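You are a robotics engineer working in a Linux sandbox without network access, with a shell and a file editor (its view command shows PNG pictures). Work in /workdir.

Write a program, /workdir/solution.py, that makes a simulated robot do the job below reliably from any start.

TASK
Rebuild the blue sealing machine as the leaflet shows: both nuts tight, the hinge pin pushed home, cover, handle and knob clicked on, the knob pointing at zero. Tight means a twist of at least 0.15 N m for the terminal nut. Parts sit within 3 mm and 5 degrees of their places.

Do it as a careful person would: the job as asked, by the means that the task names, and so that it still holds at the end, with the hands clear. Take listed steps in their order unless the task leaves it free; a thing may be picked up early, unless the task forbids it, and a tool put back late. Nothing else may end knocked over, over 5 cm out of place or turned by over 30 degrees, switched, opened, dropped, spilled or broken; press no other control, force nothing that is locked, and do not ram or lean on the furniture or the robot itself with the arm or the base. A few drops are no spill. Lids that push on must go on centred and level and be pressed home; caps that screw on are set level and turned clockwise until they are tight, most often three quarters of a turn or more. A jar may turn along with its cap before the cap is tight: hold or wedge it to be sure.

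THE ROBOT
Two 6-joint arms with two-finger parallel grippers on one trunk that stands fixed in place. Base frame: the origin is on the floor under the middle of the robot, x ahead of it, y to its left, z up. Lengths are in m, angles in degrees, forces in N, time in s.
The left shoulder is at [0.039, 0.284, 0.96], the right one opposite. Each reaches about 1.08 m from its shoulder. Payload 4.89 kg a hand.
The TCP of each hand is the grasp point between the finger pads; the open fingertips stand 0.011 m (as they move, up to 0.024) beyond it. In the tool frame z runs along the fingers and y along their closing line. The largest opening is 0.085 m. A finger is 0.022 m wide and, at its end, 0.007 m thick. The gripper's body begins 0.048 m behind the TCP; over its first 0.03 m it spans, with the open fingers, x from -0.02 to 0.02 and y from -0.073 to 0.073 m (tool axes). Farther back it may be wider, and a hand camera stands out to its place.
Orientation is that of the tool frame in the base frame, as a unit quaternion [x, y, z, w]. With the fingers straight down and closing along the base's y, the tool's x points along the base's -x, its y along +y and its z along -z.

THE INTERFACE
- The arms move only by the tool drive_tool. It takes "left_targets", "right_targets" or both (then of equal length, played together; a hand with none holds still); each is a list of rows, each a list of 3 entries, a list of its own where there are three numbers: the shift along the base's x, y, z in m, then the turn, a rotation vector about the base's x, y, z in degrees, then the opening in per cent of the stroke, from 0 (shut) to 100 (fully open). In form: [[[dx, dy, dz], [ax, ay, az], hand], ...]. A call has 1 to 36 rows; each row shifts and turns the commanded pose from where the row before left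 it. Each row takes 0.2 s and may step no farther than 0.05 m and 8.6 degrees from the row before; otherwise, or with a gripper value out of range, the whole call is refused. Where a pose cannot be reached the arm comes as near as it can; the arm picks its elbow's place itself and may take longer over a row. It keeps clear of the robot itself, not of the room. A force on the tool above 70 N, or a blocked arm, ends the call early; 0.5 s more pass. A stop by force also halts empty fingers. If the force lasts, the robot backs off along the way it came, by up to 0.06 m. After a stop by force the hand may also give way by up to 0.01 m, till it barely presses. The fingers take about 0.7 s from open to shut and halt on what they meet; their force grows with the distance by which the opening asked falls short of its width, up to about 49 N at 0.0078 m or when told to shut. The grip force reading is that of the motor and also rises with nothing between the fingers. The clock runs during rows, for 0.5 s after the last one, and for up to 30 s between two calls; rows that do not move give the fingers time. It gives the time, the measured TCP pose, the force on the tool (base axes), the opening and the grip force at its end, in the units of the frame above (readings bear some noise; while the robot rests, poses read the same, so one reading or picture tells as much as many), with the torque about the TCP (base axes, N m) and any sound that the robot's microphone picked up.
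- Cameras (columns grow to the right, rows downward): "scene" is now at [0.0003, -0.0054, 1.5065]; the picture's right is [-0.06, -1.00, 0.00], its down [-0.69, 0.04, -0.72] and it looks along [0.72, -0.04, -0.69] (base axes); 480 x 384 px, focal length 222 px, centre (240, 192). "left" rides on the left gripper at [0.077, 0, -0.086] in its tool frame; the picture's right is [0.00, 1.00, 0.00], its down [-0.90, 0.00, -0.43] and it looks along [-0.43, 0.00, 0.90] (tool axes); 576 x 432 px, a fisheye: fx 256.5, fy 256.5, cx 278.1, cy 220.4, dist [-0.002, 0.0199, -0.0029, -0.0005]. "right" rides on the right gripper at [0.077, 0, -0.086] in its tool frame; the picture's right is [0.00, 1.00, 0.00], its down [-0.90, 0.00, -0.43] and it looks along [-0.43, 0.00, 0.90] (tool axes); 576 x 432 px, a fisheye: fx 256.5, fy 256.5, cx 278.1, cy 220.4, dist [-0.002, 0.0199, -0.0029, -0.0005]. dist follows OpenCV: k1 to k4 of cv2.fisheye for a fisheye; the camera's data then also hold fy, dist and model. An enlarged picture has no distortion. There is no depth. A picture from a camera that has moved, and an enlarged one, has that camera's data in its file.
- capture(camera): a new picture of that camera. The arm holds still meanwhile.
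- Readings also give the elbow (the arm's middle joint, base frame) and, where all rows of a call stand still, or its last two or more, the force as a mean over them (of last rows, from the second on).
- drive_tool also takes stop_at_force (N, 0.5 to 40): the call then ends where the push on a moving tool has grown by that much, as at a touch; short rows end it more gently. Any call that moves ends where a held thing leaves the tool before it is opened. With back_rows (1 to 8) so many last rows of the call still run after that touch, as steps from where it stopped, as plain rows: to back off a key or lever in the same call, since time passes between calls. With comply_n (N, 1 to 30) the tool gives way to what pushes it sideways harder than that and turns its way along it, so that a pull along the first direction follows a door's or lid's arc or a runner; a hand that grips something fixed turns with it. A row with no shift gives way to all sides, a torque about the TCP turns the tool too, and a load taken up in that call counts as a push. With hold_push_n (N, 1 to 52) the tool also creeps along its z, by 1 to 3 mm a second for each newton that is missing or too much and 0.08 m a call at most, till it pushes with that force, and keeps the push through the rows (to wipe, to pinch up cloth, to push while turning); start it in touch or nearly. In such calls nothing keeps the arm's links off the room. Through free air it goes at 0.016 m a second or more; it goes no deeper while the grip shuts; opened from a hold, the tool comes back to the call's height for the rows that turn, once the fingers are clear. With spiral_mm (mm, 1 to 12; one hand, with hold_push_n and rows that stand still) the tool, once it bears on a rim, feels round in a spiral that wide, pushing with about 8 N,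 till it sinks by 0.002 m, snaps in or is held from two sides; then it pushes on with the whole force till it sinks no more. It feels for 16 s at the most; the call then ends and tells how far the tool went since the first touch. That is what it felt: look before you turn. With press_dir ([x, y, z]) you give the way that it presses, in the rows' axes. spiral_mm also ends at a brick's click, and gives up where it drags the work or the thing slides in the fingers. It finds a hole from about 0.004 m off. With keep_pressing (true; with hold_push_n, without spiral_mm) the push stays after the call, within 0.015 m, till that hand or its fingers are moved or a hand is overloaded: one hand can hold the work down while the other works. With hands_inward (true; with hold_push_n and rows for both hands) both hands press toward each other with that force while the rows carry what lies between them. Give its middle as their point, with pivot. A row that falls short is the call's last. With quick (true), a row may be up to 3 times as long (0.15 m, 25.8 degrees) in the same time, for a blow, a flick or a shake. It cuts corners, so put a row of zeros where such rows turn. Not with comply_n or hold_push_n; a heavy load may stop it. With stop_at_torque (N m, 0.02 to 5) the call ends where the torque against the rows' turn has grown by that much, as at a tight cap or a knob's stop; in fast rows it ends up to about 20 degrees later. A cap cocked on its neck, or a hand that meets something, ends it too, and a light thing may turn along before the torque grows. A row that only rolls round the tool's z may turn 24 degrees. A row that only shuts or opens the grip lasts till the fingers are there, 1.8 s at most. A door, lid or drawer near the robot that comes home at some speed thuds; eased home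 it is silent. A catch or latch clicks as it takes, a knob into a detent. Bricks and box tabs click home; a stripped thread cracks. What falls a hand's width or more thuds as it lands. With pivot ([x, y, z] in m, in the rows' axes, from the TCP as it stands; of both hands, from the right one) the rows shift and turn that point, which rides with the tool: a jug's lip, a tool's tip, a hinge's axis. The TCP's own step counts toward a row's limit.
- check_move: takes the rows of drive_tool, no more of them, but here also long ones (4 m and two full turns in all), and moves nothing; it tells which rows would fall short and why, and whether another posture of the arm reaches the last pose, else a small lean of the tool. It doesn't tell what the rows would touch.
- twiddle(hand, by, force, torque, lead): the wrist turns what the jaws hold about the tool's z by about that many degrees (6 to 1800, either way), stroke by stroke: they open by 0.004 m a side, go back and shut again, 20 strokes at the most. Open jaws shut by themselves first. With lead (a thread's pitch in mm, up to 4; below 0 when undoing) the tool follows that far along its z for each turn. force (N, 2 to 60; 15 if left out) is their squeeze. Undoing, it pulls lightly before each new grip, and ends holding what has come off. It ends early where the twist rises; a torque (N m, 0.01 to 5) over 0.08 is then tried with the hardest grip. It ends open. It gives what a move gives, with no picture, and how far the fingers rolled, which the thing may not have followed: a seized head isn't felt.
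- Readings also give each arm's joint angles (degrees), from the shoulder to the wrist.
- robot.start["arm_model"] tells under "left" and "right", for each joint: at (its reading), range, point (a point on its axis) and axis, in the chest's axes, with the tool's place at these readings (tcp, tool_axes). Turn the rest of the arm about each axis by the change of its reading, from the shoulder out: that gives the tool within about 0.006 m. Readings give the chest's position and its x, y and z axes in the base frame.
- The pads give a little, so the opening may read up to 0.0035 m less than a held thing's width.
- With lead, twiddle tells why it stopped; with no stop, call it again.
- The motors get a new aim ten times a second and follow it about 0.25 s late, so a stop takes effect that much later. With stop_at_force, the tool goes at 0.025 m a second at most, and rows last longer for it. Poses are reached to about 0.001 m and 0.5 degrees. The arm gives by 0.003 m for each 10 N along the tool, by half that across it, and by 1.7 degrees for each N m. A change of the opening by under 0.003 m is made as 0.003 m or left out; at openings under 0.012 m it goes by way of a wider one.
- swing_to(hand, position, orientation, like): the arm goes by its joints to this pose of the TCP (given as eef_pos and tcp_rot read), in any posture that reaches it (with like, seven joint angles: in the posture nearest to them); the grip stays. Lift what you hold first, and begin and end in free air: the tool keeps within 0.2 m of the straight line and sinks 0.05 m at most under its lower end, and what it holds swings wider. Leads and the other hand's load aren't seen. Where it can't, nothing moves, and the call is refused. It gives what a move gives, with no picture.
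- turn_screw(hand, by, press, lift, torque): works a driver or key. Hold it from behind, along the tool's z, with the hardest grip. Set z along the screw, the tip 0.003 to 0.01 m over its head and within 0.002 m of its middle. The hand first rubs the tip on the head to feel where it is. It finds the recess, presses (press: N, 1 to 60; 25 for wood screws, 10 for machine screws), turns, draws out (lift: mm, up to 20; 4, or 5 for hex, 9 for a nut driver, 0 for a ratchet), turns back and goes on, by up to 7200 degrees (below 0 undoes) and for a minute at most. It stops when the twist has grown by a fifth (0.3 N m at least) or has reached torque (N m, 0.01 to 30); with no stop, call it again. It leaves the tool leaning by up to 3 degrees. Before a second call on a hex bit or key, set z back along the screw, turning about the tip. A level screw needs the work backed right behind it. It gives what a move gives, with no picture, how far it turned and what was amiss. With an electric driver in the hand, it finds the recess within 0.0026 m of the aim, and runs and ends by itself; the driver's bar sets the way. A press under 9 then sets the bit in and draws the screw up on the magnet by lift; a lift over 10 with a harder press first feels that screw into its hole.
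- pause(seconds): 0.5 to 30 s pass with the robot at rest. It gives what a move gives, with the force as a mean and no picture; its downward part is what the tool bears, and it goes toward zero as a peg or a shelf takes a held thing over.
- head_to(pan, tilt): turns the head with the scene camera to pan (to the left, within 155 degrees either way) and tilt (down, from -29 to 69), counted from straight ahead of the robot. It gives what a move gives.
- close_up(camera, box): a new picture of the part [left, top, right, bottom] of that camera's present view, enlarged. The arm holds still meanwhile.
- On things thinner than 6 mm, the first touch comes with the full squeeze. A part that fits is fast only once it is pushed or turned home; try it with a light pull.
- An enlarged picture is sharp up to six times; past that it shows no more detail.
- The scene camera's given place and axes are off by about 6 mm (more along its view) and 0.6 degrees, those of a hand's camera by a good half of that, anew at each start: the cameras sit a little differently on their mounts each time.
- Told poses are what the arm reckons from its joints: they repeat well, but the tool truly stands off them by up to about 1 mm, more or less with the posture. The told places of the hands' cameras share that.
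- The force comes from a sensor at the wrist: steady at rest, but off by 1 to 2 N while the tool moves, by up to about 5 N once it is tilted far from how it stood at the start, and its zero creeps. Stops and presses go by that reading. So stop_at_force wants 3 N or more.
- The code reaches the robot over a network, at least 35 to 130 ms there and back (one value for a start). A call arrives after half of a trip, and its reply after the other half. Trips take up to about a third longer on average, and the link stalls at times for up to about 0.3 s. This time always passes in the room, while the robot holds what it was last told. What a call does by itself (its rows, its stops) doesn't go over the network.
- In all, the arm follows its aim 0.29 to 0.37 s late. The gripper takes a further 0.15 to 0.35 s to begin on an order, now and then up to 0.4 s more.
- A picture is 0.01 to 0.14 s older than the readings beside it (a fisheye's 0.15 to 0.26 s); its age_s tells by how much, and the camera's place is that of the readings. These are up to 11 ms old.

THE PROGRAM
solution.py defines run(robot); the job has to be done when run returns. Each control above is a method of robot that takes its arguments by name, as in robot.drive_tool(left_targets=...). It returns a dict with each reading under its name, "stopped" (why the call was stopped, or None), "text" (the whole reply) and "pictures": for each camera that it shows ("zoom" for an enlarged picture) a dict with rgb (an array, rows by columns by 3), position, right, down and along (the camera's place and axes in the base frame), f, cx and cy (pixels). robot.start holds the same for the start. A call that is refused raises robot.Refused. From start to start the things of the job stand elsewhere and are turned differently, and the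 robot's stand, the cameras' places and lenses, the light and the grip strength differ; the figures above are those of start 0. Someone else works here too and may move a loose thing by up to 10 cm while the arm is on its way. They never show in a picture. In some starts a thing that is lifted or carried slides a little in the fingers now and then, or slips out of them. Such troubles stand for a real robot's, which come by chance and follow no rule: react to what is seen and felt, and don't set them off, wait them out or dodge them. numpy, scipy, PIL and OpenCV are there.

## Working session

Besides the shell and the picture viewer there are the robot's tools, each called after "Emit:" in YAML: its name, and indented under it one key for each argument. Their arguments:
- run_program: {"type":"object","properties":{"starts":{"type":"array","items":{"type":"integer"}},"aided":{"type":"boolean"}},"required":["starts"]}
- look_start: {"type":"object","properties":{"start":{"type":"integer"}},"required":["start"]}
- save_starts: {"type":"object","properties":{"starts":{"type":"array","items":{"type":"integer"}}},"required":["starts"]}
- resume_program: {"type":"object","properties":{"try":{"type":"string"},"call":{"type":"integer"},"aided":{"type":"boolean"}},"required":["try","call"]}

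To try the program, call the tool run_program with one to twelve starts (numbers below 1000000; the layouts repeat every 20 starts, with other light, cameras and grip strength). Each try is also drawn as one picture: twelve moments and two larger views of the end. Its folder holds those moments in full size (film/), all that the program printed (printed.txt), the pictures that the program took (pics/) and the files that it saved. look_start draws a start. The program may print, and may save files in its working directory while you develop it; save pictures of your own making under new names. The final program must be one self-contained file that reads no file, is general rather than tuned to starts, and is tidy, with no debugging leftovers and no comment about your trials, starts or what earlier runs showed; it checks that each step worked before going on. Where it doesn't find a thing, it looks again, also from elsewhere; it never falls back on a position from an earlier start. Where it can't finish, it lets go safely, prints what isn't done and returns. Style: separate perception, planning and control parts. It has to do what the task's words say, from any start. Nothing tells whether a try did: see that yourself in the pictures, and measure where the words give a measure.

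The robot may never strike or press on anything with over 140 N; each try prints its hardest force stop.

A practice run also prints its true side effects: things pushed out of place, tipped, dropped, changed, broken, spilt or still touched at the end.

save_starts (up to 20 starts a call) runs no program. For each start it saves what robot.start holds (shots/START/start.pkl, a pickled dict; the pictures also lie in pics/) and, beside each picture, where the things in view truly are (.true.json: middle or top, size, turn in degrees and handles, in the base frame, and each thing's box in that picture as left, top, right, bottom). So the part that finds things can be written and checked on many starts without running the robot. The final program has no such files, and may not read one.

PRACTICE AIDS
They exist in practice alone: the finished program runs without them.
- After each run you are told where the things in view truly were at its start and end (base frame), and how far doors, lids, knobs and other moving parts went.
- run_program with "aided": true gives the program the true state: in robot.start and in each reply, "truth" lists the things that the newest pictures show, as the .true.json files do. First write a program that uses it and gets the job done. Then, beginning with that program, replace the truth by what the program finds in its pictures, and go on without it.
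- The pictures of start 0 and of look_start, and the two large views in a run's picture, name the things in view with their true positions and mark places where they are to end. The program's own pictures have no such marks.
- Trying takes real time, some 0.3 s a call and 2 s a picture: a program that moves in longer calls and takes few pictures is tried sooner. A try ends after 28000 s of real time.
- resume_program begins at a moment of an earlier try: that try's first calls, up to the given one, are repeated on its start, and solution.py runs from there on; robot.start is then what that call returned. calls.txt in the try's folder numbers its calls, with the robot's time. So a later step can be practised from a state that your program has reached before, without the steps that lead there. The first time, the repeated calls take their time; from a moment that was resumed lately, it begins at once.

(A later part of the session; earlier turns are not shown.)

```bash
cd /workdir; cat src/c_models.py
```

```text
# ======================================================================
# Models of the machine, its parts, their rests and the gripper (in mm)
# The body's x runs toward the hinge, its y from the dial to the back.
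# ======================================================================

DECK, LINE, MIDDLE = 49.15, 16.1, -27.0
STUDS = (-110.0, 56.0)
SHAFT = (-30.0, -30.9)
HINGE = (109.9, 92.5)
CHEEK = 19.6
PEGS = (-104.6, -68.6)
SIDES = (-1, 1)


def span(centre, near, far, side=1):
    return centre + side * near, centre + side * far


def spot(x, y, z):
    return shift(x * MM, y * MM, z * MM)


BODY = [
    box((-134.4, 134.4), (-54.5, 54.5), (3.5, DECK), "blue", 3.0, 0.3),
    *(box(span(MIDDLE, -63.5, 63.5), span(LINE, 8.46, 10.55, s), (DECK, DECK + 4), "steel") for s in SIDES),
    *(box(span(MIDDLE, 61.4, 63.5, s), span(LINE, -8.46, 8.46), (DECK, DECK + 4), "steel") for s in SIDES),
    *(post(x, LINE, (DECK, DECK + 12.1), 16.0, "white") for x in STUDS),
    *(post(x, LINE, (DECK, DECK + 29.3), 4.9, "brass", 1.2) for x in STUDS),
    post(*SHAFT, (DECK - 2, DECK + 8.8), 5.8, "steel"),
    *(box((97.0, 128.8), span(LINE, 13.56, CHEEK, s), (DECK - 2, 103.0), "blue", 0.5) for s in SIDES),
    box((97.0, 127.8), span(LINE, -13.56, 13.56), (DECK - 2, 82.6), "blue", 0.5),
    box((124.0, 127.8), span(LINE, -13.56, 13.56), (80.0, 92.4), "blue", 0.5, 0.0),
    *(rod(HINGE[0], span(LINE, CHEEK - 0.05, CHEEK + 0.05, s), HINGE[1], 6.8, "hole") for s in SIDES),
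]

KNOB = [
    post(0, 0, (0.3, 8.6), 24.0, "white", 0.8),
    post(0, 0, (6.0, 16.1), 23.3, "white", 1.2),
    box((-1.27, 1.27), (-10.9, -0.9), (16.1, 16.3), "black"),
    post(0, 0, (0.25, 0.3), 8.2, "steel"),
]

BAR = [box((-59.9, 59.9), (-7, 7), (0, 11.9), "cream", 0.5)]

STRIP = [
    box((-74, 74), (-2.5, 2.5), (0.3, 1.1), "steel"),
    *(box(span(0, 74, 92, s), (-7.9, 7.9), (0.2, 3.85), "brass", 0.3) for s in SIDES),
    *(post(83 * s, 0, (3.85, 3.9), 6.5, "hole") for s in SIDES),
]

NUT = [
    post(0, 0, (4.1, 12.3), 23.3, "black", 0.5),
    post(0, 0, (0.05, 4.1), 12.0, "black", 0.3),
    post(0, 0, (0, 0.05), 7.4, "hole", 0, 0.5),
    post(0, 0, (12.3, 12.35), 5.8, "hole", 0, 0.5),
]

COVER = [
    box((-57.9, 57.9), (-13.4, 13.4), (14.3, 15.9), "tan", 0.3),
    *(box((-57.9, 57.9), span(0, 11.2, 13.4, s), (0, 14.3), "tan", 0.3) for s in SIDES),
]

ARM = [
    box((-121.5, 100.7), (-12.83, 12.83), (18.4, 35.9), "blue", 1.5),
    box((100.7, 120.0), (-12.95, 12.95), (18.4, 35.9), "blue", 0.3),
    box((99.6, 100.7), (-11, 11), (35.9, 35.95), "black"),
    box((-81.4, 35.4), (-10.9, 10.9), (6.5, 18.4), "steel", 0.3),
    box((-81.4, 35.4), (-10.8, 10.8), (0.2, 6.5), "red", 0.3),
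    *(post(x, 0, (33, 41.0), 6.9, "steel", 0, 0.4) for x in PEGS),
    *(rod(110, span(0, 12.9, 13.0, s), 27.35, 6.7, "hole") for s in SIDES),
]

PIN = [
    rod(0, (-32.0, -13.7), 0, 16.0, "red", 1.5),
    rod(0, (-16.0, 27.5), 0, 6.0, "steel"),
    rod(0, (27.5, 32.0), 0, 2.5, "steel", 1.0, 0.0),
]

HANDLE = [
    box((-33.7, 33.7), (-17.6, 17.6), (5.8, 15.0), "black", 2.5),
    box((-33.9, 33.9), (-17.95, 17.95), (0, 5.8), "black", 0.5),
]

STRIP_REST = [
    box((-75, 75), (-20, 20), (0, 4.2), "tan", 0.3),
    *(box(span(0, 45, 55, s), (-20, 20), (4.2, 15.6), "tan", 0.3) for s in SIDES),
]

PIN_REST = [
    box((-20, 20), (-37.5, 37.5), (0, 5.3), "tan", 0.3),
    *(box(span(0, 3, 12, s), span(y, -4, 4), (5.3, 26.6), "tan", 0.3) for s in SIDES for y in (-6, 22)),
]

# The leaflet stands like a tent. Its frame lies under the middle of its front edge, with y to the back.
LEAFLET = [
    box((-210, 210), (0, 3), (0, 306), "white").placed(turn(X, -30)),
    box((-210, 210), (-3, 0), (0, 268), "white", 0, 0.0).placed(spot(0, 190, 0) @ turn(X, 8)),
]
WALL = [box((-2000, 2000), (205, 600), (-500, 2000), "white")]

FULL_GAP = 0.0853
FINGERS_DOWN = turn(Y, 180)


def fingertip(gap):
    """How far the fingertips stand beyond the TCP; their links swing on an arc."""
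    return np.sqrt(0.0575 ** 2 - (0.037 - (FULL_GAP - gap) / 2) ** 2) - 0.0327


def finger_pads(gap):
    """The two pads with their round corners, in the tool's frame."""
    inner, tip, solids = gap / 2 / MM, fingertip(gap) / MM, []
    for s in SIDES:
        for near, far, paint in ((0, 1.5, "black"), (1.5, 6.6, "grey")):
            y = sorted(span(0, inner + near, inner + far, s))
            solids += [box((-11, 11), y, (tip - 37.2, tip - 5.3), paint),
                       box((-5.7, 5.7), y, (tip - 6.3, tip), paint),
                       *(rod(5.7 * t, y, tip - 5.3, 10.6, paint) for t in SIDES)]
    return solids


def finger_links(gap):
    """Rough bounds of what carries the pads, in the tool's frame."""
    inner, tip = gap / 2 / MM, fingertip(gap) / MM
    solids = [box((-24, 28), (-75, 75), (-130, -66), "black"), box((-24, 28), (-36, 36), (-70, -57), "black")]
    for s in SIDES:
        solids += [box((-8.5, 8.5), span(0, inner + 6.6, inner + 15, s), (tip - 45, tip - 9), "black"),
                   box((-13, 13), span(0, inner + 2.2, inner + 34, s), (tip - 60, tip - 39), "black"),
                   box((-20, 20), span(0, min(inner, 4 + inner / 2) + 2, inner + 42, s), (-80, tip - 57), "black")]
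    return solids


def gripper_blinds(gap):
    """What the gripper hides from a camera, with a little to spare."""
    inner, tip = gap / 2 / MM, fingertip(gap) / MM
    pads = [box((-11.6, 11.6), span(0, inner + 0.2, inner + 7.6, s), (tip - 38, tip + 0.3), "black") for s in SIDES]
    return pads + finger_links(gap)


def hand_spheres(gap):
    """Spheres (x, y, z, radius) round the hand and its camera, in the tool's frame."""
    inner, tip = gap / 2 / MM, fingertip(gap) / MM
    spheres = [(0, 0, -66, 22), (0, 0, -110, 50), (0, 0, -150, 52), (0, 0, -195, 58),
               (82, 0, -92, 30), (52, 0, -110, 28), (-44, 0, -102, 28)]
    for s in SIDES:
        spheres += [(x, s * (inner + 3.3), tip - 3.3, 3.3) for x in (-6.7, 0, 6.7)]
        spheres += [(x, s * (inner + 3.3), tip - z, 3.3) for x in (-7.7, 0, 7.7) for z in (8, 14, 21, 28, 35)]
        spheres += [(x, s * (inner + 9), tip - z, 6) for x in (-3, 3) for z in (17, 27, 37)]
        spheres += [(0, s * (inner + 16), tip - 50, 14), (0, s * 27, -66, 22), (0, s * 53, -68, 22)]
    return np.array(spheres) * MM


UPRIGHT, INVERTED = pose(), turn(Y, 180)
ON_END, ON_SIDE = ([turn(axis, 90 * s) for s in SIDES] for axis in (Y, X))
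SIDES_UP = (UPRIGHT, INVERTED, *ON_END, *ON_SIDE)


@dataclass
class Grip:
    """One way to take a part: its width there, the lowest height of the fingertips, and where the pads may lie (mm)."""
    width: float
    floor: float
    yaws: tuple = (0,)
    spots: tuple = ((0, 0),)
    lean: float = 40
    cost: float = 0.0


@dataclass
class Part:
    """A part and how it goes into the machine. Lengths are in mm.

    Its seat is given on the body, or on the part that carries it. alike lists the turns that
    leave it the same, attitudes those in which it may come to lie, and probes are its mating
    features. It goes in along way for depth, to its seat changed by poise, and may stop short
    of that by slack.
    """
    name: str
    solids: list
    seat: np.ndarray
    alike: list
    grips: list
    probes: tuple
    depth: float
    slack: float = 2.8
    clicks: bool = False
    round: bool = False
    way: tuple = (0, 0, -1)
    poise: np.ndarray = field(default_factory=pose)
    rest: list = field(default_factory=list)
    raised: float = 0.0
    carrier: str = None
    attitudes: tuple = (UPRIGHT,)

    @property
    def size(self):
        return np.ptp(corners_of(self.solids), axis=0).max() / 2

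    def lie(self, attitude):
        """The part's pose over a place on the ground, as it rests there in an attitude."""
        corners = corners_of(placed(self.solids, attitude))
        return moved(attitude, -np.r_[corners.mean(0)[:2], corners[:, 2].min()])

    def period(self, attitude):
        """The turn on the ground after which the part looks about the same again."""
        if self.round:
            return 1 if abs(attitude[2, 2]) > 0.5 else 360
        return 180 if self.alike is EITHER_END and abs(attitude[2, 2]) > 0.5 else 360

    def attitude(self, at):
        """The attitude that has the same side up as a pose."""
        return max(SIDES_UP, key=lambda attitude: attitude[2, :3] @ at[2, :3])

    def wrongness(self, at):
        """How many quarter turns between the fingers it takes to get the part upright from a pose."""
        up = self.attitude(at)[2, :3]
        return 0 if up[2] > 0.5 else 1 if abs(up[0]) > 0.5 else 2


def along_x(*places):
    return tuple((x, 0) for x in places)


ALL_ROUND = tuple(range(0, 360, 15))
ONE_WAY = [pose()]
EITHER_END = [pose(), turn(Z, 180)]
PITCH, FREE_TURNS = 0.8, 5.0

PARTS = {part.name: part for part in (
    Part("knob", KNOB, spot(*SHAFT, DECK), ONE_WAY, [Grip(24, 3, ALL_ROUND)], ((0, 0, 5),), 9,
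         clicks=True, round=True, attitudes=(UPRIGHT, INVERTED, ON_END[0])),
    Part("bar", BAR, spot(MIDDLE, LINE, DECK), EITHER_END, [Grip(14, 5, spots=along_x(0, -20, 20))],
         ((55, 0, 0), (-55, 0, 0)), 4, 2.0, attitudes=(UPRIGHT, ON_SIDE[0])),
    Part("strip", STRIP, spot(MIDDLE, LINE, DECK + 12), EITHER_END,
         [Grip(5, -2.5, spots=along_x(0, -14, 14, -27, 27), lean=30)], ((83, 0, 0), (-83, 0, 0)), 14.8, 3.3,
         poise=spot(0, 0, 2.7), rest=STRIP_REST, raised=15.9),
    *(Part(name, NUT, spot(x, LINE, DECK + 16), [turn(Z, a) for a in ALL_ROUND], [Grip(23.3, 2.5)], ((0, 0, 3),),
           9.5, 3.0, round=True, poise=spot(0, 0, PITCH * FREE_TURNS), attitudes=(UPRIGHT, INVERTED, ON_END[0]))
      for name, x in zip(("first nut", "second nut"), STUDS)),
    Part("cover", COVER, spot(MIDDLE, LINE, DECK + 0.1), EITHER_END, [Grip(26.8, 4, spots=along_x(0, -15, 15))],
         ((55, 0, 0), (-55, 0, 0)), 13.5, clicks=True, attitudes=(UPRIGHT, INVERTED, ON_SIDE[0])),
    Part("arm", ARM, spot(HINGE[0] - 110, LINE, HINGE[1] - 27.35), ONE_WAY,
         [Grip(25.7, 19, (180,), along_x(15, 0, 30, -15)), Grip(25.7, 19, (0,), along_x(15, 0, 30, -15), cost=1.5)],
         ((112, 0, 27),), 23.5, 8.0, way=(1, 0, 0), poise=spot(110, 0, 31) @ turn(Y, 5) @ spot(-110, 0, -27),
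         attitudes=(UPRIGHT, *ON_SIDE)),
    Part("pin", PIN, spot(HINGE[0], LINE - CHEEK + 13.7, HINGE[1]), [turn(Y, a) for a in (0, -10, 10, -20, 20)],
         [Grip(16, -7.5, (90,), ((0, -26.5), (0, -30))), Grip(16, -7.5, (270,), ((0, -26.5), (0, -30)), cost=1.0)],
         ((0, 30, 0), (0, -20, 0)), 45.7, way=(0, 1, 0), rest=PIN_REST, raised=25.2,
         attitudes=(turn(Z, 90) @ turn(X, -8),)),
    Part("handle", HANDLE, spot(np.mean(PEGS), 0, 35.9), EITHER_END,
         [Grip(35.9, 3, spots=along_x(0, -10, 10)), Grip(67.8, 3, (90,), cost=2.0)], ((18, 0, 0), (-18, 0, 0)),
         5.3, clicks=True, carrier="arm", attitudes=(UPRIGHT, INVERTED, ON_SIDE[0])),
)}
```

```bash
cd /workdir; cat src/d_fit.py src/e_find.py
```

```text
# ======================================================================
# Perception: pictures, and the fit of a shape's edges to them
# ======================================================================

class View:
    """A picture with its camera's pose, and the solids that may stand in front of what is sought."""

    def __init__(self, picture, correction=None, blinds=()):
        self.rgb = np.asarray(picture["rgb"])
        axes = np.c_[picture["right"], picture["down"], picture["along"]]
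        self.told = pose(picture["position"], Rotation.from_matrix(axes).as_matrix())
        self.camera = self.told if correction is None else self.told @ correction
        self.focal = float(picture["f"])
        self.centre = np.array([picture["cx"], picture["cy"]], float)
        self.lens = picture.get("dist") if picture.get("model") == "fisheye" else None
        self.size = np.array(self.rgb.shape[1::-1])
        self.blinds = list(blinds)
        self._tones = {}

    @property
    def eye(self):
        return self.camera[:3, 3]

    def behind(self, blinds):
        """The same picture with other solids standing in it."""
        view = copy.copy(self)
        view.blinds = list(blinds)
        return view

    def project(self, points):
        return project(self.camera, self.focal, self.centre, self.lens, points)

    def shows(self, pixels, margin=2):
        inside = ((pixels > margin) & (pixels < self.size - 1 - margin)).all(-1)
        return inside if self.lens is None else inside & (((pixels - self.centre) ** 2).sum(-1) < 1.15 * self.focal ** 2)

    def pixel_size(self, point):
        return np.linalg.norm(point - self.eye) / self.focal

    def tones(self, blur):
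        """Lightness and two colour channels, scaled so that shade counts less than paint."""
        if blur not in self._tones:
            light = cv2.GaussianBlur(self.rgb.astype(np.float32), (0, 0), blur) + 25
            mix = np.array([[0.33, 0.34, 0.33], [0.8, 0.0, -0.8], [-0.5, 1.0, -0.5]], np.float32)
            self._tones[blur] = cv2.transform(light, mix)
        return self._tones[blur]


def project(camera, focal, centre, lens, points):
    local = (np.asarray(points) - camera[:3, 3]) @ camera[:3, :3]
    if lens is None:
        return local[..., :2] / np.maximum(local[..., 2:], 1e-4) * focal + centre - 0.5
    radius = np.maximum(np.linalg.norm(local[..., :2], axis=-1, keepdims=True), 1e-9)
    angle = np.arctan2(radius, local[..., 2:])
    bent = angle * (1 + sum(k * angle ** (2 * n + 2) for n, k in enumerate(lens)))
    return local[..., :2] / radius * bent * focal + centre - 0.5


def sample(image, pixels):
    """The image's values at an array of pixel positions."""
    flat = np.asarray(pixels, np.float32).reshape(-1, 2)
    width = 4096
    grid = np.resize(flat, (-(-len(flat) // width), width, 2))
    values = cv2.remap(image, grid, None, cv2.INTER_LINEAR, borderMode=cv2.BORDER_REPLICATE)
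    return values.reshape((-1,) + image.shape[2:])[:len(flat)].reshape(pixels.shape[:-1] + image.shape[2:])


@dataclass
class Matches:
    """Edge points of a shape, each paired with the edge found across it in one view."""
    view: View
    points: np.ndarray
    normals: np.ndarray
    found: np.ndarray
    weights: np.ndarray
    worth: np.ndarray
    owners: np.ndarray

    def errors(self, at):
        """How far each point lies from its found edge, in pixels."""
        return ((self.view.project(apply(at, self.points)) - self.found) * self.normals).sum(1)

    def slopes(self, at):
        """The errors' change for a step of the shape in its own frame."""
        errors = self.errors(at)
        return np.stack([(self.errors(at @ nudge(step)) - errors) / 1e-5 for step in np.eye(6) * 1e-5], 1)


def seen_outline(view, solids, at, spacing=7):
    """A shape's outline in a view, with the pixels of its points and their normals there."""
    back = inverse(at)
    edges = outline(solids, apply(back, view.eye), spacing * view.pixel_size(at[:3, 3]), placed(view.blinds, back))
    pixels = view.project(apply(at, edges.points))
    along = unit(view.project(apply(at, edges.points + 1e-4 * edges.tangents)) - pixels)
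    return edges, pixels, np.c_[-along[:, 1], along[:, 0]]


def match_edges(view, solids, at, reach):
    """Look across every visible edge point, as far as reach (m), for an edge in the picture."""
    edges, pixels, normals = seen_outline(view, solids, at)
    inside = view.shows(pixels, 4)
    pixels, normals = pixels[inside], normals[inside]
    span = float(np.clip(reach / view.pixel_size(at[:3, 3]), 2.5, 40))
    offsets = np.arange(-np.ceil(span) - 2, np.ceil(span) + 3)
    along = np.c_[normals[:, 1], -normals[:, 0]]
    line = pixels[:, None] + offsets[:, None] * normals[:, None]
    if not len(line):
        return Matches(view, edges.points[:0], normals, pixels, np.zeros(0), np.zeros(0), edges.owners[:0])
    tones = view.tones(0.8 if span < 8 else 1.4)
    profile = sum(sample(tones, line + slide * along[:, None]) for slide in (-2, 0, 2)) / 3
    rise = np.linalg.norm(profile[:, 2:] - profile[:, :-2], axis=2) / 2
    before, here, after = rise[:, :-2], rise[:, 1:-1], rise[:, 2:]
    offsets, contrast = offsets[2:-2], here / profile[:, 2:-2, 0]
    merit = np.where((here >= before) & (here > after), np.sqrt(contrast), 0) * np.exp(-(offsets / span) ** 2)
    pick = np.arange(len(line)), merit.argmax(1)
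    bend = np.minimum(before[pick] - 2 * here[pick] + after[pick], -1e-9)
    across = offsets[pick[1]] + np.clip(0.5 * (before[pick] - after[pick]) / bend, -0.5, 0.5)
    clarity = np.clip((contrast[pick] - 0.008) / 0.02, 0, 1) * (merit[pick] > 0)
    worth = edges.weights[inside]
    return Matches(view, edges.points[inside], normals, pixels + across[:, None] * normals,
                   clarity * worth, worth, edges.owners[inside])


@dataclass
class Fit:
    """A fitted pose, the share of the outline that was found in place, and the pose's information matrix."""
    at: np.ndarray
    support: float
    count: float
    information: np.ndarray


def spread(shifts, turns):
    """The information matrix of a pose known to these deviations (mm, degrees) in its own frame."""
    deviations = np.r_[np.broadcast_to(shifts, 3) * MM, np.radians(np.broadcast_to(turns, 3))]
    return np.diag(1 / deviations ** 2)


def fit_shape(sights, start, belief, reaches, expected=None):
    """Move a shape until its edges lie on those of the pictures.

    sights pairs each view with the solids that it shows, belief ties the shape to
    its expected pose, and reaches (mm) tell how far each round looks for edges.
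    """
    at, expected = start, start if expected is None else expected
    information, support, count = belief, 0.0, 0.0
    for reach in np.array(reaches) * MM:
        batches = [match_edges(view, solids, at, reach) for view, solids in sights]
        for narrowing in (1.0, 0.7, 0.5, 0.4):
            information = belief.copy()
            pull = belief @ step_of(inverse(at) @ expected)
            support = count = 0.0
            for matches in batches:
                pixel = matches.view.pixel_size(at[:3, 3])
                scale = max(narrowing * reach / pixel, 1.2)
                errors, slopes = matches.errors(at), matches.slopes(at)
                weights = matches.weights * np.maximum(1 - (errors / (1.6 * scale)) ** 2, 0) ** 2
                support += weights.sum()
                count += matches.worth.sum()
                weights = weights / scale ** 2
                information += slopes.T @ (slopes * weights[:, None])
                pull -= slopes.T @ (errors * weights)
            at = at @ nudge(np.linalg.solve(information, pull))
    return Fit(at, support / max(count, 1e-9), count, information)


def trial_steps(shifts, turns, grain, size):
    """Poses all over these ranges (mm, degrees), so close that a shape of that size (mm) moves a grain between them."""
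    gaps = np.r_[[grain] * 3, [np.degrees(grain / size)] * 3]
    ranges = np.r_[shifts, turns]
    table = grid(*(np.linspace(-far, far, 2 * int(np.ceil(far / gap)) + 1) for far, gap in zip(ranges, gaps)))
    steps = np.tile(np.eye(4), (len(table), 1, 1))
    steps[:, :3, 3] = table[:, :3] * MM
    steps[:, :3, :3] = Rotation.from_rotvec(table[:, 3:], degrees=True).as_matrix()
    return steps


def scan(sights, start, steps, grain, keep):
    """Try steps from a pose, and return the few unlike poses at which the outline stands out most."""
    poses = start @ steps
    scores = np.zeros(len(poses))
    for view, solids in sights:
        width = float(np.clip(0.6 * grain * MM / view.pixel_size(start[:3, 3]), 1.0, 6.0))
        edges, pixels, normals = seen_outline(view, solids, start, 14)
        inside = view.shows(pixels, -20)
        if not inside.any():
            continue
        across = width * normals[inside]
        pixels = view.project(edges.points[inside] @ poses[:, :3, :3].transpose(0, 2, 1) + poses[:, None, :3, 3])
        tones = view.tones(round(0.7 * width, 1))
        outer, inner = sample(tones, pixels + across), sample(tones, pixels - across)
        contrast = 2 * np.linalg.norm(outer - inner, axis=2) / (outer + inner)[..., 0]
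        scores += (np.tanh(contrast / 0.15) * view.shows(pixels)) @ edges.weights[inside]
    corners, best = corners_of(sights[0][1]), []
    for at in poses[np.argsort(-scores)[:300]]:
        if all(np.abs(apply(at, corners) - apply(other, corners)).max() > 1.9 * grain * MM for other in best):
            best.append(at)
        if len(best) == keep:
            break
    return best


def locate(sights, guess, belief, shifts, turns=(0, 0, 0), grain=1.0, keep=3):
    """The best fit of a shape within these ranges (mm, degrees, in its own frame) of a guess."""
    size = np.abs(corners_of(sights[0][1])).max() / MM
    starts = scan(sights, guess, trial_steps(shifts, turns, grain, size), grain, keep)
    reaches = np.geomspace(1.5 * grain, 0.35 * grain, 4)
    fits = [fit_shape(sights, at, belief, reaches, guess) for at in starts]
    return max(fits, key=lambda fit: fit.support * np.sqrt(fit.count))


# ======================================================================
# Perception: the search for things on the table
# ======================================================================

# Each paint against the bare table: the logarithms of lightness, of red to green and of blue to green.
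PAINTS = {
    "blue": (-0.3, -0.48, 0.47), "white": (0.3, 0, 0), "cream": (0.25, 0.04, -0.09), "tan": (-0.38, 0.28, -0.35),
    "black": (-1.05, 0, 0), "red": (-0.45, 1.1, -0.15), "brass": (-0.35, 0.23, -0.95), "steel": (-0.1, 0, 0),
    "hole": (-0.8, 0, 0),
}
BACKDROPS = ("blue", "tan")
CHART_HEIGHT = 10 * MM
ON_TABLE = spread((15, 15, 2), (0.2, 0.2, 10))


def cells_round(centre, radius, cell):
    steps = np.arange(-round(radius / cell), round(radius / cell) + 1) * cell
    return centre + np.stack(np.meshgrid(steps, steps, [0.0], indexing="ij"), -1)[:, :, 0]


def telling(tints):
    """Tints scaled by how much they tell: light shade tells nothing, and what is brighter than the table much."""
    lightness = 2.2 * np.maximum(tints[..., :1], 0) + 1.2 * np.minimum(tints[..., :1] + 0.25, 0)
    return np.concatenate([lightness, 1.6 * tints[..., 1:]], -1).astype(np.float32)


def bare_table(tints, seen, cell):
    """The table's own tint at each cell: one hue all over, and a lightness that varies slowly."""
    hue = np.zeros(2)
    for width in (0.25, 0.12, 0.06):
        plain = seen & (np.linalg.norm(tints[..., 1:] - hue, axis=-1) < width)
        hue = np.median(tints[plain][:, 1:], axis=0) if plain.any() else hue
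    lightness, counted = tints[..., 0], plain
    for width in (0.4, 0.3, 0.5):
        total, share = (cv2.GaussianBlur((values * counted).astype(np.float32), (0, 0), 0.035 / cell)
                        for values in (lightness, 1.0))
        local = np.where(share > 1e-3, total / np.maximum(share, 1e-3), lightness)
        counted = plain & (np.abs(lightness - local) < width)
    filled = np.clip(40 * np.where(counted, lightness, local), 0, 255).round().astype(np.uint8)
    local = cv2.medianBlur(filled, 2 * int(0.035 / cell) + 1) / 40
    return np.dstack([local, np.broadcast_to(hue, local.shape + (2,))])


class Chart:
    """Pictures from one place, laid flat over the table, in tints that are nought where it is bare or hidden."""

    def __init__(self, views, centre, radius, cell=3.5 * MM):
        self.views, self.centre, self.cell, self.eye = views, centre, cell, views[0].eye
        self.cells = cells_round(centre + CHART_HEIGHT * Z, radius, cell)
        light = np.zeros(self.cells.shape, np.float32)
        self.seen = np.zeros(light.shape[:2], bool)
        for view in views:
            pixels = view.project(self.cells)
            inside = view.shows(pixels)
            blur = max(0.3 * cell / view.pixel_size(centre), 0.5)
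            light[inside] = sample(cv2.GaussianBlur(view.rgb, (0, 0), blur), pixels)[inside]
            self.seen |= inside
        self.seen &= ~self.covered(views[0].blinds, 1, 0)
        red, green, blue = np.log(light + 8).transpose(2, 0, 1)
        tints = np.dstack([(red + green + blue) / 3, red - green, blue - green])
        self.tints = telling(tints - bare_table(tints, self.seen, cell)) * self.seen[..., None]

    def covered(self, solids, widening=3, beyond=1.0):
        """In which cells the solids show, if they stand no farther than this beyond them."""
        sight = self.cells[::2, ::2] + self.cell / 2 * (X + Y) - self.eye
        depth = cast(solids, self.eye, unit(sight.reshape(-1, 3)))[0].reshape(sight.shape[:2])
        hit = depth < np.linalg.norm(sight, axis=-1) + beyond
        hit = np.kron(hit, np.ones((2, 2), np.uint8))[:len(self.cells), :len(self.cells)]
        return cv2.dilate(hit, np.ones((widening, widening))) > 0

    def unexplained(self, known):
        """The tints without the known solids. What lies on a blue or tan one stays, where its hue is another."""
        explained = self.covered([solid for solid in known if solid.paint not in BACKDROPS])
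        for paint in BACKDROPS:
            hue = unit(PAINTS[paint][1:])
            along, aside = self.tints[..., 1:] @ hue, self.tints[..., 1:] @ (hue[1], -hue[0])
            alike = (along > 0.15) & (np.abs(aside) < 0.1 + 0.3 * along)
            explained |= alike & self.covered([solid for solid in known if solid.paint == paint], 5)
        return self.tints * ~explained[..., None]

    def stamp(self, solids, at, middle):
        """How a shape would look in the cells round a middle, and the cells that it and a rim of table take."""
        shape = placed([solid for solid in solids if np.median(solid.half) > self.cell / 2], at)
        corners = corners_of(shape) - self.eye
        shadow = self.eye + corners * (middle[2] - self.eye[2]) / corners[:, 2:]
        cells = cells_round(middle, min(np.abs(shadow - middle).max(), 0.3) + 4 * self.cell, self.cell)
        _, index, faces = cast(shape, self.eye, unit(cells.reshape(-1, 3) - self.eye))
        tints = np.array([PAINTS[solid.paint] for solid in shape] + [(0, 0, 0)], np.float32)[index]
        tints[:, 0] -= np.where(index >= 0, 0.5 * (1 - np.abs(faces[:, 2])), 0)
        taken = cv2.dilate((index >= 0).reshape(cells.shape[:2]).astype(np.float32), np.ones((7, 7)))
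        return telling(cv2.GaussianBlur(tints.reshape(cells.shape), (0, 0), 0.6)), taken

    def shares(self, tints, solids, at):
        """For each cell, the share of a shape's tints that is found when it is shifted from its own cell to there."""
        stamp, taken = self.stamp(solids, at, self.cells[self.cell_of(at)])
        padded = cv2.copyMakeBorder(tints, *[len(stamp) // 2] * 4, cv2.BORDER_CONSTANT)
        if stamp[..., 0].sum() > 0:
            padded[..., 0] = np.maximum(padded[..., 0], 0)
        stamp[..., 0] -= taken * stamp[..., 0].sum() / taken.sum()
        squares, glare = (cv2.matchTemplate(values, taken, cv2.TM_CCORR) for values in ((padded ** 2).sum(2), padded[..., 0]))
        found, sought = squares - glare ** 2 / taken.sum(), (stamp ** 2).sum()
        common = cv2.matchTemplate(padded, stamp, cv2.TM_CCORR)
        gain = np.clip(common / sought, 1, 2)
        return 1 - (found - 2 * gain * common + gain ** 2 * sought) / np.maximum(gain ** 2 * sought, 0.7 * found)

    def cell_of(self, at):
        index = np.round((at[:2, 3] - self.cells[0, 0, :2]) / self.cell).astype(int)
        return tuple(np.clip(index, 0, len(self.cells) - 1))

    def likely_places(self, tints, solids, yaws, count):
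        """The poses at which a shape explains the tints best."""
        shares = np.array([self.shares(tints, solids, pose(self.centre) @ turn(Z, yaw)) for yaw in yaws])
        best, places = shares.max(0), []
        while len(places) < count and best.max() > 0.1:
            row, column = np.unravel_index(best.argmax(), best.shape)
            cell = self.cells[row, column]
            places.append(pose(cell - CHART_HEIGHT * Z) @ turn(Z, yaws[shares[:, row, column].argmax()]))
            near = apply(inverse(places[-1]), self.cells)[..., :2]
            best[(np.abs(near) < np.abs(corners_of(solids)[:, :2]).max(0) + 8 * MM).all(-1)] = -np.inf
        return places

    def finds(self, tints, solids, period, count):
        """Yield places where a shape may stand, each as its merit, the support of its edges and its pose.

        period is the turn after which the shape looks the same again.
        """
        size = np.abs(corners_of(solids)[:, :2]).max()
        small = size < 15 * MM
        step = 40 if small else np.degrees(2.5 * self.cell / size)
        shifts, grain = (3.5 * self.cell / MM,) * 2 + (0,), 0.6 * self.cell / MM
        for at in self.likely_places(tints, solids, [0] if small else np.arange(0, period, step), count):
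            corners = apply(at, corners_of(solids))
            sights = [(view, solids) for view in self.views if view.shows(view.project(corners)).any()]
            if sights:
                fit = max((locate(sights, at @ turn(Z, yaw), ON_TABLE, shifts, (0, 0, 0.7 * step), grain)
                           for yaw in range(0, period, step if small else 180)), key=lambda fit: fit.support)
                yield fit.support + self.shares(tints, solids, fit.at)[self.cell_of(fit.at)], fit.support, level(fit.at)

    def seek(self, solids, period, known=(), least=1.15):
        """The pose of a shape that stands among the known solids, if one has the least merit; else None."""
        best, best_merit = None, least
        for merit, support, at in self.finds(self.tints * ~self.covered(known)[..., None], solids, period, 8):
            if support > 0.45 and merit > best_merit:
                best, best_merit = at, merit
            if best_merit > 1.4:
                break
        return best

    def clutter(self, known):
        """The cells that show something dark or coloured which the known solids do not explain."""
        strange = (np.linalg.norm(self.tints[..., 1:], axis=-1) > 0.3) | (self.tints[..., 0] < -0.8)
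        strange = cv2.erode((strange & ~self.covered(known)).astype(np.uint8), np.ones((3, 3))) > 0
        return self.cells[::3, ::3][strange[::3, ::3]]


def fit_body(views, guess, solids=BODY, yaws=(0, 180)):
    """The body's pose, and so the table's height, from a rough guess."""
    sights, belief = [(view, solids) for view in views], spread((20, 20, 30), (0.2, 0.2, 5))
    rough = max((locate(sights, guess @ turn(Z, yaw), belief, (27, 27, 0), (0, 0, 6), grain=3, keep=4)
                 for yaw in yaws), key=lambda fit: fit.support)
    return locate(sights, rough.at, belief, (6, 6, 0), (0, 0, 2), grain=1.5)


def find_leaflet(views, body):
    """The leaflet's pose behind the body, as the robot sees it."""
    back = body if body[:3, 1] @ body[:3, 3] > 0 else body @ turn(Z, 180)
    sights = [(view.behind(placed(BODY, body)), LEAFLET[:1]) for view in views]
    belief = spread((100, 50, 2), (0.3, 0.2, 10))
    rough = locate(sights[:1], back @ spot(0, 110, 0), belief, (180, 60, 0), (0, 0, 18), grain=7, keep=10)
    return level(locate(sights, rough.at, belief, (60, 30, 0), (0, 0, 4), grain=4, keep=6).at)


@dataclass
class World:
    """What is known of the things: poses in the base frame, but those of fitted parts in the body's."""
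    body: np.ndarray = None
    leaflet: np.ndarray = None
    loose: dict = field(default_factory=dict)
    rests: dict = field(default_factory=dict)
    fitted: dict = field(default_factory=dict)
    clicked: set = field(default_factory=set)
    clutter: np.ndarray = field(default_factory=lambda: np.zeros((0, 3)))
    trodden: list = field(default_factory=list)

    @property
    def table(self):
        return self.body[2, 3]

    def seat(self, part):
        return self.body @ self.fitted.get(part.carrier, pose()) @ part.seat

    def assembly(self, but=None):
        """The body with the fitted parts, in its own frame. Only the body's edges count in a fit."""
        return BODY + [solid for name, at in self.fitted.items() if name != but
                       for solid in placed(PARTS[name].solids, at, 0.0)]

    def machine(self, but=None):
        return placed(self.assembly(but), self.body)

    def lying(self, but=None):
        """The loose parts and the rests."""
        parts = [placed(PARTS[name].solids, at) for name, at in self.loose.items() if name != but]
        rests = [placed(PARTS[name].rest, at) for name, at in self.rests.items() if name != but]
        return [solid for solids in parts + rests for solid in solids]

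    def on_rest(self, part):
        return bool(part.rest) and apart(self.loose[part.name], self.rests[part.name] @ spot(0, 0, part.raised))[0] < 8 * MM

    def standing(self):
        """The tall things, which hide the table behind them."""
        return self.machine() + placed(LEAFLET, self.leaflet)

    def guesses(self, part, views, centre, radius):
        """Where pictures from one place hint at a lost part: a few places on the table or the deck, the likeliest first."""
        views = [view.behind(view.blinds + placed(LEAFLET, self.leaflet)) for view in views]
        known, finds = self.machine() + self.lying(), []
        table = Chart(views, np.r_[centre[:2], self.table], radius)
        deck = Chart(views, apply(self.body, DECK * MM * Z), 0.25)
        on_deck = BODY[0].placed(self.body).distance(deck.cells) < 2.5 * CHART_HEIGHT
        for chart, ground in ((table, ~table.covered(self.machine(), 1, 0)), (deck, on_deck)):
            tints = chart.unexplained(known) * ground[..., None]
            chart.views = [view.behind(view.blinds + self.machine()) for view in views]
            for attitude in part.attitudes:
                finds += chart.finds(tints, placed(part.solids, part.lie(attitude)), part.period(attitude), 5)
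        places = []
        for merit, _, at in sorted(finds, key=lambda find: -find[0]):
            if merit > 0.6 and all(apart(at, place)[0] > 30 * MM for place, _ in places):
                places.append((at, merit))
        return places[:4]

    def find(self, part, chart):
        """Seek a part in a chart, on its rest or on the bare table, and note where it lies."""
        period = 360 if part.rest is PIN_REST else 360 // len(part.alike)
        raised = spot(0, 0, part.raised)
        at = chart.seek(part.rest + placed(part.solids, raised), period, self.lying(but=part.name))
        if at is not None:
            self.loose[part.name] = at @ raised
            self.trodden.append(at[:3, 3])
            if part.rest:
                self.rests[part.name] = at
        return at is not None
```

```bash
cd /workdir; cat src/f_eyes.py src/h_control.py
```

```text
# ======================================================================
# Perception: the cameras
# ======================================================================

class Eyes:
    """Takes pictures, and knows how the cameras truly sit on their mounts."""

    def __init__(self, rig):
        self.rig = rig
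        self.lenses = {name: View(picture) for name, picture in rig.reading["pictures"].items()}
        self.corrections = {name: pose() for name in self.lenses}
        self.mounts = {hand: inverse(rig.tool(hand)) @ self.lenses[hand].told for hand in HANDS}

    def pixels(self, name, points):
        """Where points lie in a camera's present view."""
        lens = self.lenses[name]
        told = self.rig.tool(name) @ self.mounts[name] if name in HANDS else lens.told
        return project(told @ self.corrections[name], lens.focal, lens.centre, lens.lens, points)

    def view(self, name, picture):
        blinds = placed(gripper_blinds(self.rig.gap(name)), self.rig.tool(name)) if name in HANDS else []
        return View(picture, self.corrections[name], blinds)

    def wide(self, name):
        """A whole picture of a camera."""
        picture = self.rig.call("capture", camera=name)["pictures"][name]
        self.lenses[name] = View(picture)
        return self.view(name, picture)

    def enlarged(self, name, low, high):
        """An enlarged picture of the view between two pixels, as far as the view goes."""
        size = self.lenses[name].size
        low, high = np.clip(low, 0, size), np.clip(high, 0, size)
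        half = np.maximum((high - low) / 2, size[1] / 12)
        middle = np.clip((low + high) / 2, half, size - half)
        corners = [int(round(value)) for value in np.r_[middle - half, middle + half]]
        return self.view(name, self.rig.call("close_up", camera=name, box=corners)["pictures"]["zoom"])

    def close(self, name, points):
        """An enlarged picture that takes in the points."""
        pixels = self.pixels(name, points)
        return self.enlarged(name, pixels.min(0), pixels.max(0))

    def tiles(self, centre, radius):
        """Enlarged pictures from the head that cover the table round a point."""
        pixels = self.pixels("scene", [centre + apply(turn(Z, yaw), radius * X) for yaw in ALL_ROUND])
        low, high = (np.clip(corner, 0, self.lenses["scene"].size) for corner in (pixels.min(0), pixels.max(0)))
        step = (high - low) / (3, 2)
        return [self.enlarged("scene", low + step * (tile - 0.04), low + step * (tile + 1.04))
                for tile in grid(range(3), range(2))]

    def finger_sight(self, hand):
        """A picture of a hand's own pads, and their gap."""
        gap = self.rig.gap(hand)
        return self.close(hand, apply(self.rig.tool(hand), corners_of(finger_pads(gap), 12 * MM))), gap

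    def calibrate(self, hand, shots):
        """Find from pictures of the pads where the hand's camera sits. Tells whether that worked."""
        tool = self.rig.tool(hand)

        def sights(at):
            return [(view.behind(placed(finger_links(gap), at)), finger_pads(gap)) for view, gap in shots]

        rough = locate(sights(tool), tool, spread(5, 0.6), (11, 11, 11), grain=1.2, keep=5)
        fit = fit_shape(sights(rough.at), rough.at, spread(5, 0.6), (0.8, 0.4, 0.3), tool)
        if fit.support > 0.72:
            self.correct(hand, shots[-1][0], fit.at, tool)
        return fit.support > 0.72

    def correct(self, name, view, seen, known):
        """Move a camera on its mount, so that a thing which it saw at one pose lies at the known one."""
        self.corrections[name] = inverse(view.told) @ known @ inverse(seen) @ view.camera


# ======================================================================
# Perception: close measurements with a hand's camera
# ======================================================================

TRUSTED, SURE, CLEARLY = 0.5, 0.65, 0.08


def sights_of(views, solids, others=()):
    return [(view.behind(view.blinds + list(others)), solids) for view in views]


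class Gauge:
    """Measures things that are roughly known already, and keeps the world up to date."""

    def __init__(self, eyes, world):
        self.eyes, self.world = eyes, world

    def views(self, hand, points=(), radius=25 * MM):
        """The whole picture of a hand that has come to rest, and an enlarged one round each point."""
        self.eyes.rig.rest()
        cube = grid(*[(-radius, radius)] * 3)
        return [self.eyes.wide(hand)] + [self.eyes.close(hand, point + cube) for point in points]

    def loose(self, views, part):
        """Measure a loose part. Tells whether it lay about where it was thought to."""
        world, lowered = self.world, spot(0, 0, -part.raised)
        at, others = world.loose[part.name], world.standing() + world.lying(but=part.name)
        rest = placed(part.rest, lowered) if world.on_rest(part) else []
        fit = locate(sights_of(views, part.solids + rest, others), at, spread((8, 8, 2), (0.2, 0.2, 6)),
                     (10, 10, 0), (0, 0, 0 if part.round else 4), grain=1.5)
        if rest and fit.support > TRUSTED:
            world.rests[part.name] = fit.at @ lowered
            fit = locate(sights_of(views, part.solids + placed(rest, pose(), 0.0), others), fit.at,
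                         spread((2, 2, 0.5), (0.2, 0.2, 1)), (0, 0, 0), grain=1.5)
        if fit.support < TRUSTED:
            return False
        world.loose[part.name] = self.by_mark(views[-1], fit.at) if part.solids is KNOB else fit.at
        return True

    def tumbled(self, views, part, place, eye):
        """The pose of a part that lies anyhow, from pictures taken at two sides; or None.

        It was seen at a place on the ground from an eye, but may as well lie askew on something, nearer to that eye.
        """
        others = self.world.standing() + self.world.lying()
        nearer = (eye - place[:3, 3]) / (eye[2] - place[2, 3])
        swerve, pitch = (np.degrees(min(length * MM / part.size, 0.45)) for length in (13, 24))
        best, least = None, TRUSTED
        for rise in (0, 6, 16, 26):
            belief = spread((12, 12, 6), (10, pitch, swerve)) if rise else spread((12, 12, 2), (0.2, 0.2, swerve))
            for attitude in part.attitudes:
                lie, period = part.lie(attitude), part.period(attitude)
                sights = sights_of(views, placed(part.solids, lie), others)
                for yaw in range(0, period, 45 if part.round else 180):
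                    fit = locate(sights, moved(place, rise * MM * nearer) @ turn(Z, yaw), belief,
                                 (12, 9, 6 * (rise > 0)), (0, pitch * (rise > 0 and not part.round), swerve * (period > 1)), 2.5)
                    self.log.append((fit.support, rise, fit.at @ lie))
                    if fit.support - CLEARLY * (rise > 0) > least:
                        best, least = fit.at @ lie, fit.support - CLEARLY * (rise > 0)
            if least > 0.75:
                break
        return best

    @staticmethod
    def by_mark(view, knob):
        """The knob's pose, turned to where its mark is seen."""
        turns = [turn(Z, yaw) for yaw in range(0, 360, 2)]
        marks = np.array([apply(knob @ by, grid([0], (-4, -6, -8, -9.5), [16.3]) * MM) for by in turns])
        shade = sample(view.tones(0.8), view.project(marks))[..., 0].mean(1)
        return knob @ turns[sum(np.roll(shade, k) for k in range(-4, 5)).argmin()]

    def held(self, views, part, hold, guess):
        """The pose of a part between the pads, where it may have slid or swung; None if it is not seen."""
        sights, best = sights_of(views, placed(part.solids, inverse(hold.anchor))), None
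        for slide, swing in ((1, 1), (4, 3), (12, 12)):
            belief = spread((0.4 + 0.6 * slide, 0.3, 0.4 + 0.5 * slide), (0.2, swing, 2 if part.round else 0.4))
            fit = locate(sights, guess @ hold.anchor, belief, (slide, 0, slide), (0, swing, 0))
            if best is None or fit.support > best.support + CLEARLY:
                best = fit
            if slide > 1 and best.support > SURE:
                break
        return best.at @ inverse(hold.anchor) if best.support > TRUSTED else None

    def machine(self, views, others=(), but=None):
        """Measure the body as this hand sees it. Tells whether it stood about where it was thought to."""
        sights = sights_of(views, self.world.assembly(but), others)
        for reach, twist, grain in ((4, 0, 1.0), (15, 3, 2.0)):
            belief = spread((reach, reach, 2.5), (0.15, 0.15, 0.3 + twist))
            fit = locate(sights, level(self.world.body), belief, (reach, reach, 2), (0, 0, twist), grain)
            if fit.support > TRUSTED:
                self.world.body = fit.at
                return True
        return False

    def fitted(self, views, part, expected, others=(), play=(2, 2, 5), twist=(0, 3, 1.5)):
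        """The pose of a part in the machine, within some play (mm, degrees) of what is expected; or None."""
        sights = sights_of(views, part.solids, self.world.machine(but=part.name) + list(others))
        flat, free = (locate(sights, expected, spread(np.maximum(shifts, 0.5), np.maximum(turns, 0.2)), shifts, turns)
                      for shifts, turns in ((np.multiply(play, X + Y), np.multiply(twist, Z)), (play, twist)))
        fit = free if free.support > flat.support + CLEARLY else flat
        return fit.at if fit.support > TRUSTED else None


# ======================================================================
# Control: the robot's readings, its plain moves, and moves by feel
# ======================================================================

GIVE = 0.25 * MM


class Setback(Exception):
    """A step did not work out."""


class Rig:
    """The robot with its latest readings."""

    def __init__(self, robot):
        self.robot = robot
        self.reading = robot.start
        self.openings = dict.fromkeys(HANDS, 100.0)
        self.zeros = dict.fromkeys(HANDS, np.zeros(3))
        self.snapped = False

    def call(self, control, **arguments):
        try:
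            reply = getattr(self.robot, control)(**arguments)
        except self.robot.Refused as refusal:
            raise Setback(f"{control} was refused ({refusal})") from refusal
        self.reading = {**self.reading, **reply}
        self.snapped |= "snap" in str(reply.get("heard"))
        return reply

    def tool(self, hand):
        return pose(self.reading[hand + "_eef_pos"], Rotation.from_quat(self.reading[hand + "_tcp_rot"]).as_matrix())

    def gap(self, hand):
        return self.reading[hand + "_finger_gap"]

    def force(self, hand):
        return np.array(self.reading[hand + "_force"]) - self.zeros[hand]

    def twist(self, hand, point):
        """The torque on the tool about the upright through a point."""
        return self.reading[hand + "_torque"][2] + np.cross(self.tool(hand)[:3, 3] - point, self.force(hand))[2]

    def rest(self, seconds=0.5):
        self.call("pause", seconds=seconds)

    def tare(self, hand):
        """Take the force that the resting tool feels now as none, and forget what was heard."""
        self.rest()
        self.zeros[hand] = np.array(self.reading[hand + "_mean force"])
        self.snapped = False

    def play(self, hand, path, **options):
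        """Go through the poses, a row each. Tells why the robot stopped early, if it did."""
        rows, last = [], self.tool(hand)
        for at in path:
            roll = Rotation.from_matrix(at[:3, :3] @ last[:3, :3].T).as_rotvec(degrees=True)
            rows.append([(at[:3, 3] - last[:3, 3]).tolist(), roll.tolist(), self.openings[hand]])
            last = at
        for first in range(0, len(rows), 36):
            stopped = self.call("drive_tool", **{hand + "_targets": rows[first:first + 36]}, **options)["stopped"]
            if stopped:
                return stopped
        return None

    def follow(self, hand, path, **options):
        """Go through poses in free air."""
        stopped = self.play(hand, path, **options)
        if stopped:
            raise Setback(f"the {hand} arm was stopped ({stopped})")

    def line(self, hand, goal, **options):
        self.follow(hand, straight(self.tool(hand), goal, 30 * MM), **options)

    def touch(self, hand, goal, force=5):
        """Go slowly toward a pose, and tell whether something was met on the way."""
        return bool(self.play(hand, straight(self.tool(hand), goal, 30 * MM), stop_at_force=force))

    def ask_gap(self, hand, gap):
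        """Set the opening that the next moves will carry."""
        self.openings[hand] = float(np.clip(100 * gap / FULL_GAP, 0, 100))

    def set_gap(self, hand, gap):
        self.ask_gap(hand, gap)
        self.play(hand, [self.tool(hand)] * 3)

    def holds(self, hold):
        """Whether the shut fingers have a thing of the right width between them."""
        return self.openings[hold.hand] == 0 and -4 * MM < self.gap(hold.hand) - hold.width < 2.5 * MM

    def align(self, hand, goal, way, probes, within=0.25 * MM):
        """Come to rest at a pose, so that the probes (tool frame) are in line along the way.

        The joints stick, so each try swings out a little and comes back.
        """
        self.line(hand, goal)
        for attempt in range(10):
            here = self.tool(hand)
            miss = apply(here, probes) - apply(goal, probes)
            if np.linalg.norm(np.cross(miss, way), axis=1).max() < within * (1 + attempt / 8):
                break
            aim = between(here, goal, 0.6)
            aside = turn(way, 137 * attempt)[:3, :3] @ unit(np.cross(way, X + Y + Z))
            out = moved(aim @ turn(Z, 1.5 * (-1) ** attempt), (2.5 * aside - 4 * way) * MM)
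            self.follow(hand, [out, moved(aim, -3 * MM * way), aim])

    def press(self, hand, way, force, travel):
        """Push along a way in small steps, yielding to the sides, up to the force, the travel or a snap."""
        start = self.tool(hand)[:3, 3]
        for _ in range(60):
            felt = self.force(hand)
            push, left = -felt @ way, travel - (self.tool(hand)[:3, 3] - start) @ way
            if self.snapped or push > force or left < 0.4 * MM:
                break
            aside = felt + push * way
            aside *= np.clip(1 - 1.0 / max(np.linalg.norm(aside), 1e-6), 0, 1)
            step = min(np.clip(2 * GIVE * (force - push), MM, 2 * MM), left) * way + np.clip(0.8 * GIVE * aside, -MM, MM)
            self.follow(hand, [moved(self.tool(hand), step)])

    def rock(self, hand, upright, point, tilt, twist):
        """Rock and twist the pressing tool about a point, so that what it presses on cannot stay cocked."""
        for side in (X, Y, unit(X + Y), unit(X - Y)):
            if self.snapped:
                break
            tool = self.tool(hand)
            centred = pose(rotation=upright[:3, :3] @ tool[:3, :3].T) @ moved(tool, -point)
            self.play(hand, [moved(turn(side, share * tilt) @ turn(Z, share * twist) @ centred, point)
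                             for share in (0.5, 1, 0.5, 0, -0.5, -1, -0.5, 0)])

    def ease(self, hand):
        """Give way until the tool bears next to nothing, so that it will not lurch when it lets go."""
        for _ in range(5):
            felt = self.force(hand)
            if np.linalg.norm(felt) < 3:
                break
            self.play(hand, [moved(self.tool(hand), GIVE * felt * np.array([0.5, 0.5, 1.0]))])


class Arms:
    """Moves along planned ways, and takes and leaves things. One hand works while the other is parked."""

    def __init__(self, rig, planner):
        self.rig, self.planner = rig, planner

    def park(self, *hands):
        for hand in hands:
            distance, angle = apart(self.rig.tool(hand), PARKED[hand])
            if distance > 10 * MM or angle > 5:
                self.move(hand, PARKED[hand])

    def travel(self, hand, goal, gap=None, load=(), but=None):
        self.park(other(hand))
        self.move(hand, goal, gap, load, but)

    def move(self, hand, goal, gap=None, load=(), but=None):
        rig = self.rig
        path = self.planner.route(hand, rig.tool(hand), goal, max(rig.gap(hand), gap or 0), load, but)
        if path is None:
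            raise Setback(f"the {hand} arm has no free way")
        if gap is not None:
            rig.ask_gap(hand, gap)
        rig.follow(hand, path)
        if apart(rig.tool(hand), goal)[0] > MM:
            rig.line(hand, goal)
        if apart(rig.tool(hand), goal)[0] > 5 * MM:
            raise Setback(f"the {hand} arm fell short")

    def lift(self, hand, height=LIFT):
        tool = self.rig.tool(hand)
        self.rig.line(hand, self.planner.raised(hand, tool, tool[2, 3] + height))

    def take_up(self, hand, load, but):
        self.rig.follow(hand, self.planner.lift_off(hand, self.rig.tool(hand), self.rig.gap(hand), load, but))

    def reach_down(self, hand, tool):
        if self.rig.touch(hand, tool):
            raise Setback("the fingers met something on the way down")

    def shut_on(self, hold):
        self.rig.set_gap(hold.hand, 0)
        if not self.rig.holds(hold):
            raise Setback("the fingers did not get hold of it")

    def let_go(self, hold):
        self.rig.ease(hold.hand)
        self.rig.set_gap(hold.hand, min(hold.width + SPARE_GAP / 2, FULL_GAP))
        self.lift(hold.hand)

    def set_down(self, hand, tool):
        """Lower what the hand holds until it stands."""
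        self.rig.line(hand, moved(tool, 12 * MM * Z))
        self.rig.tare(hand)
        if not self.rig.touch(hand, moved(tool, 4 * MM * Z), 4):
            self.rig.press(hand, -Z, 2.5, 10 * MM)
```

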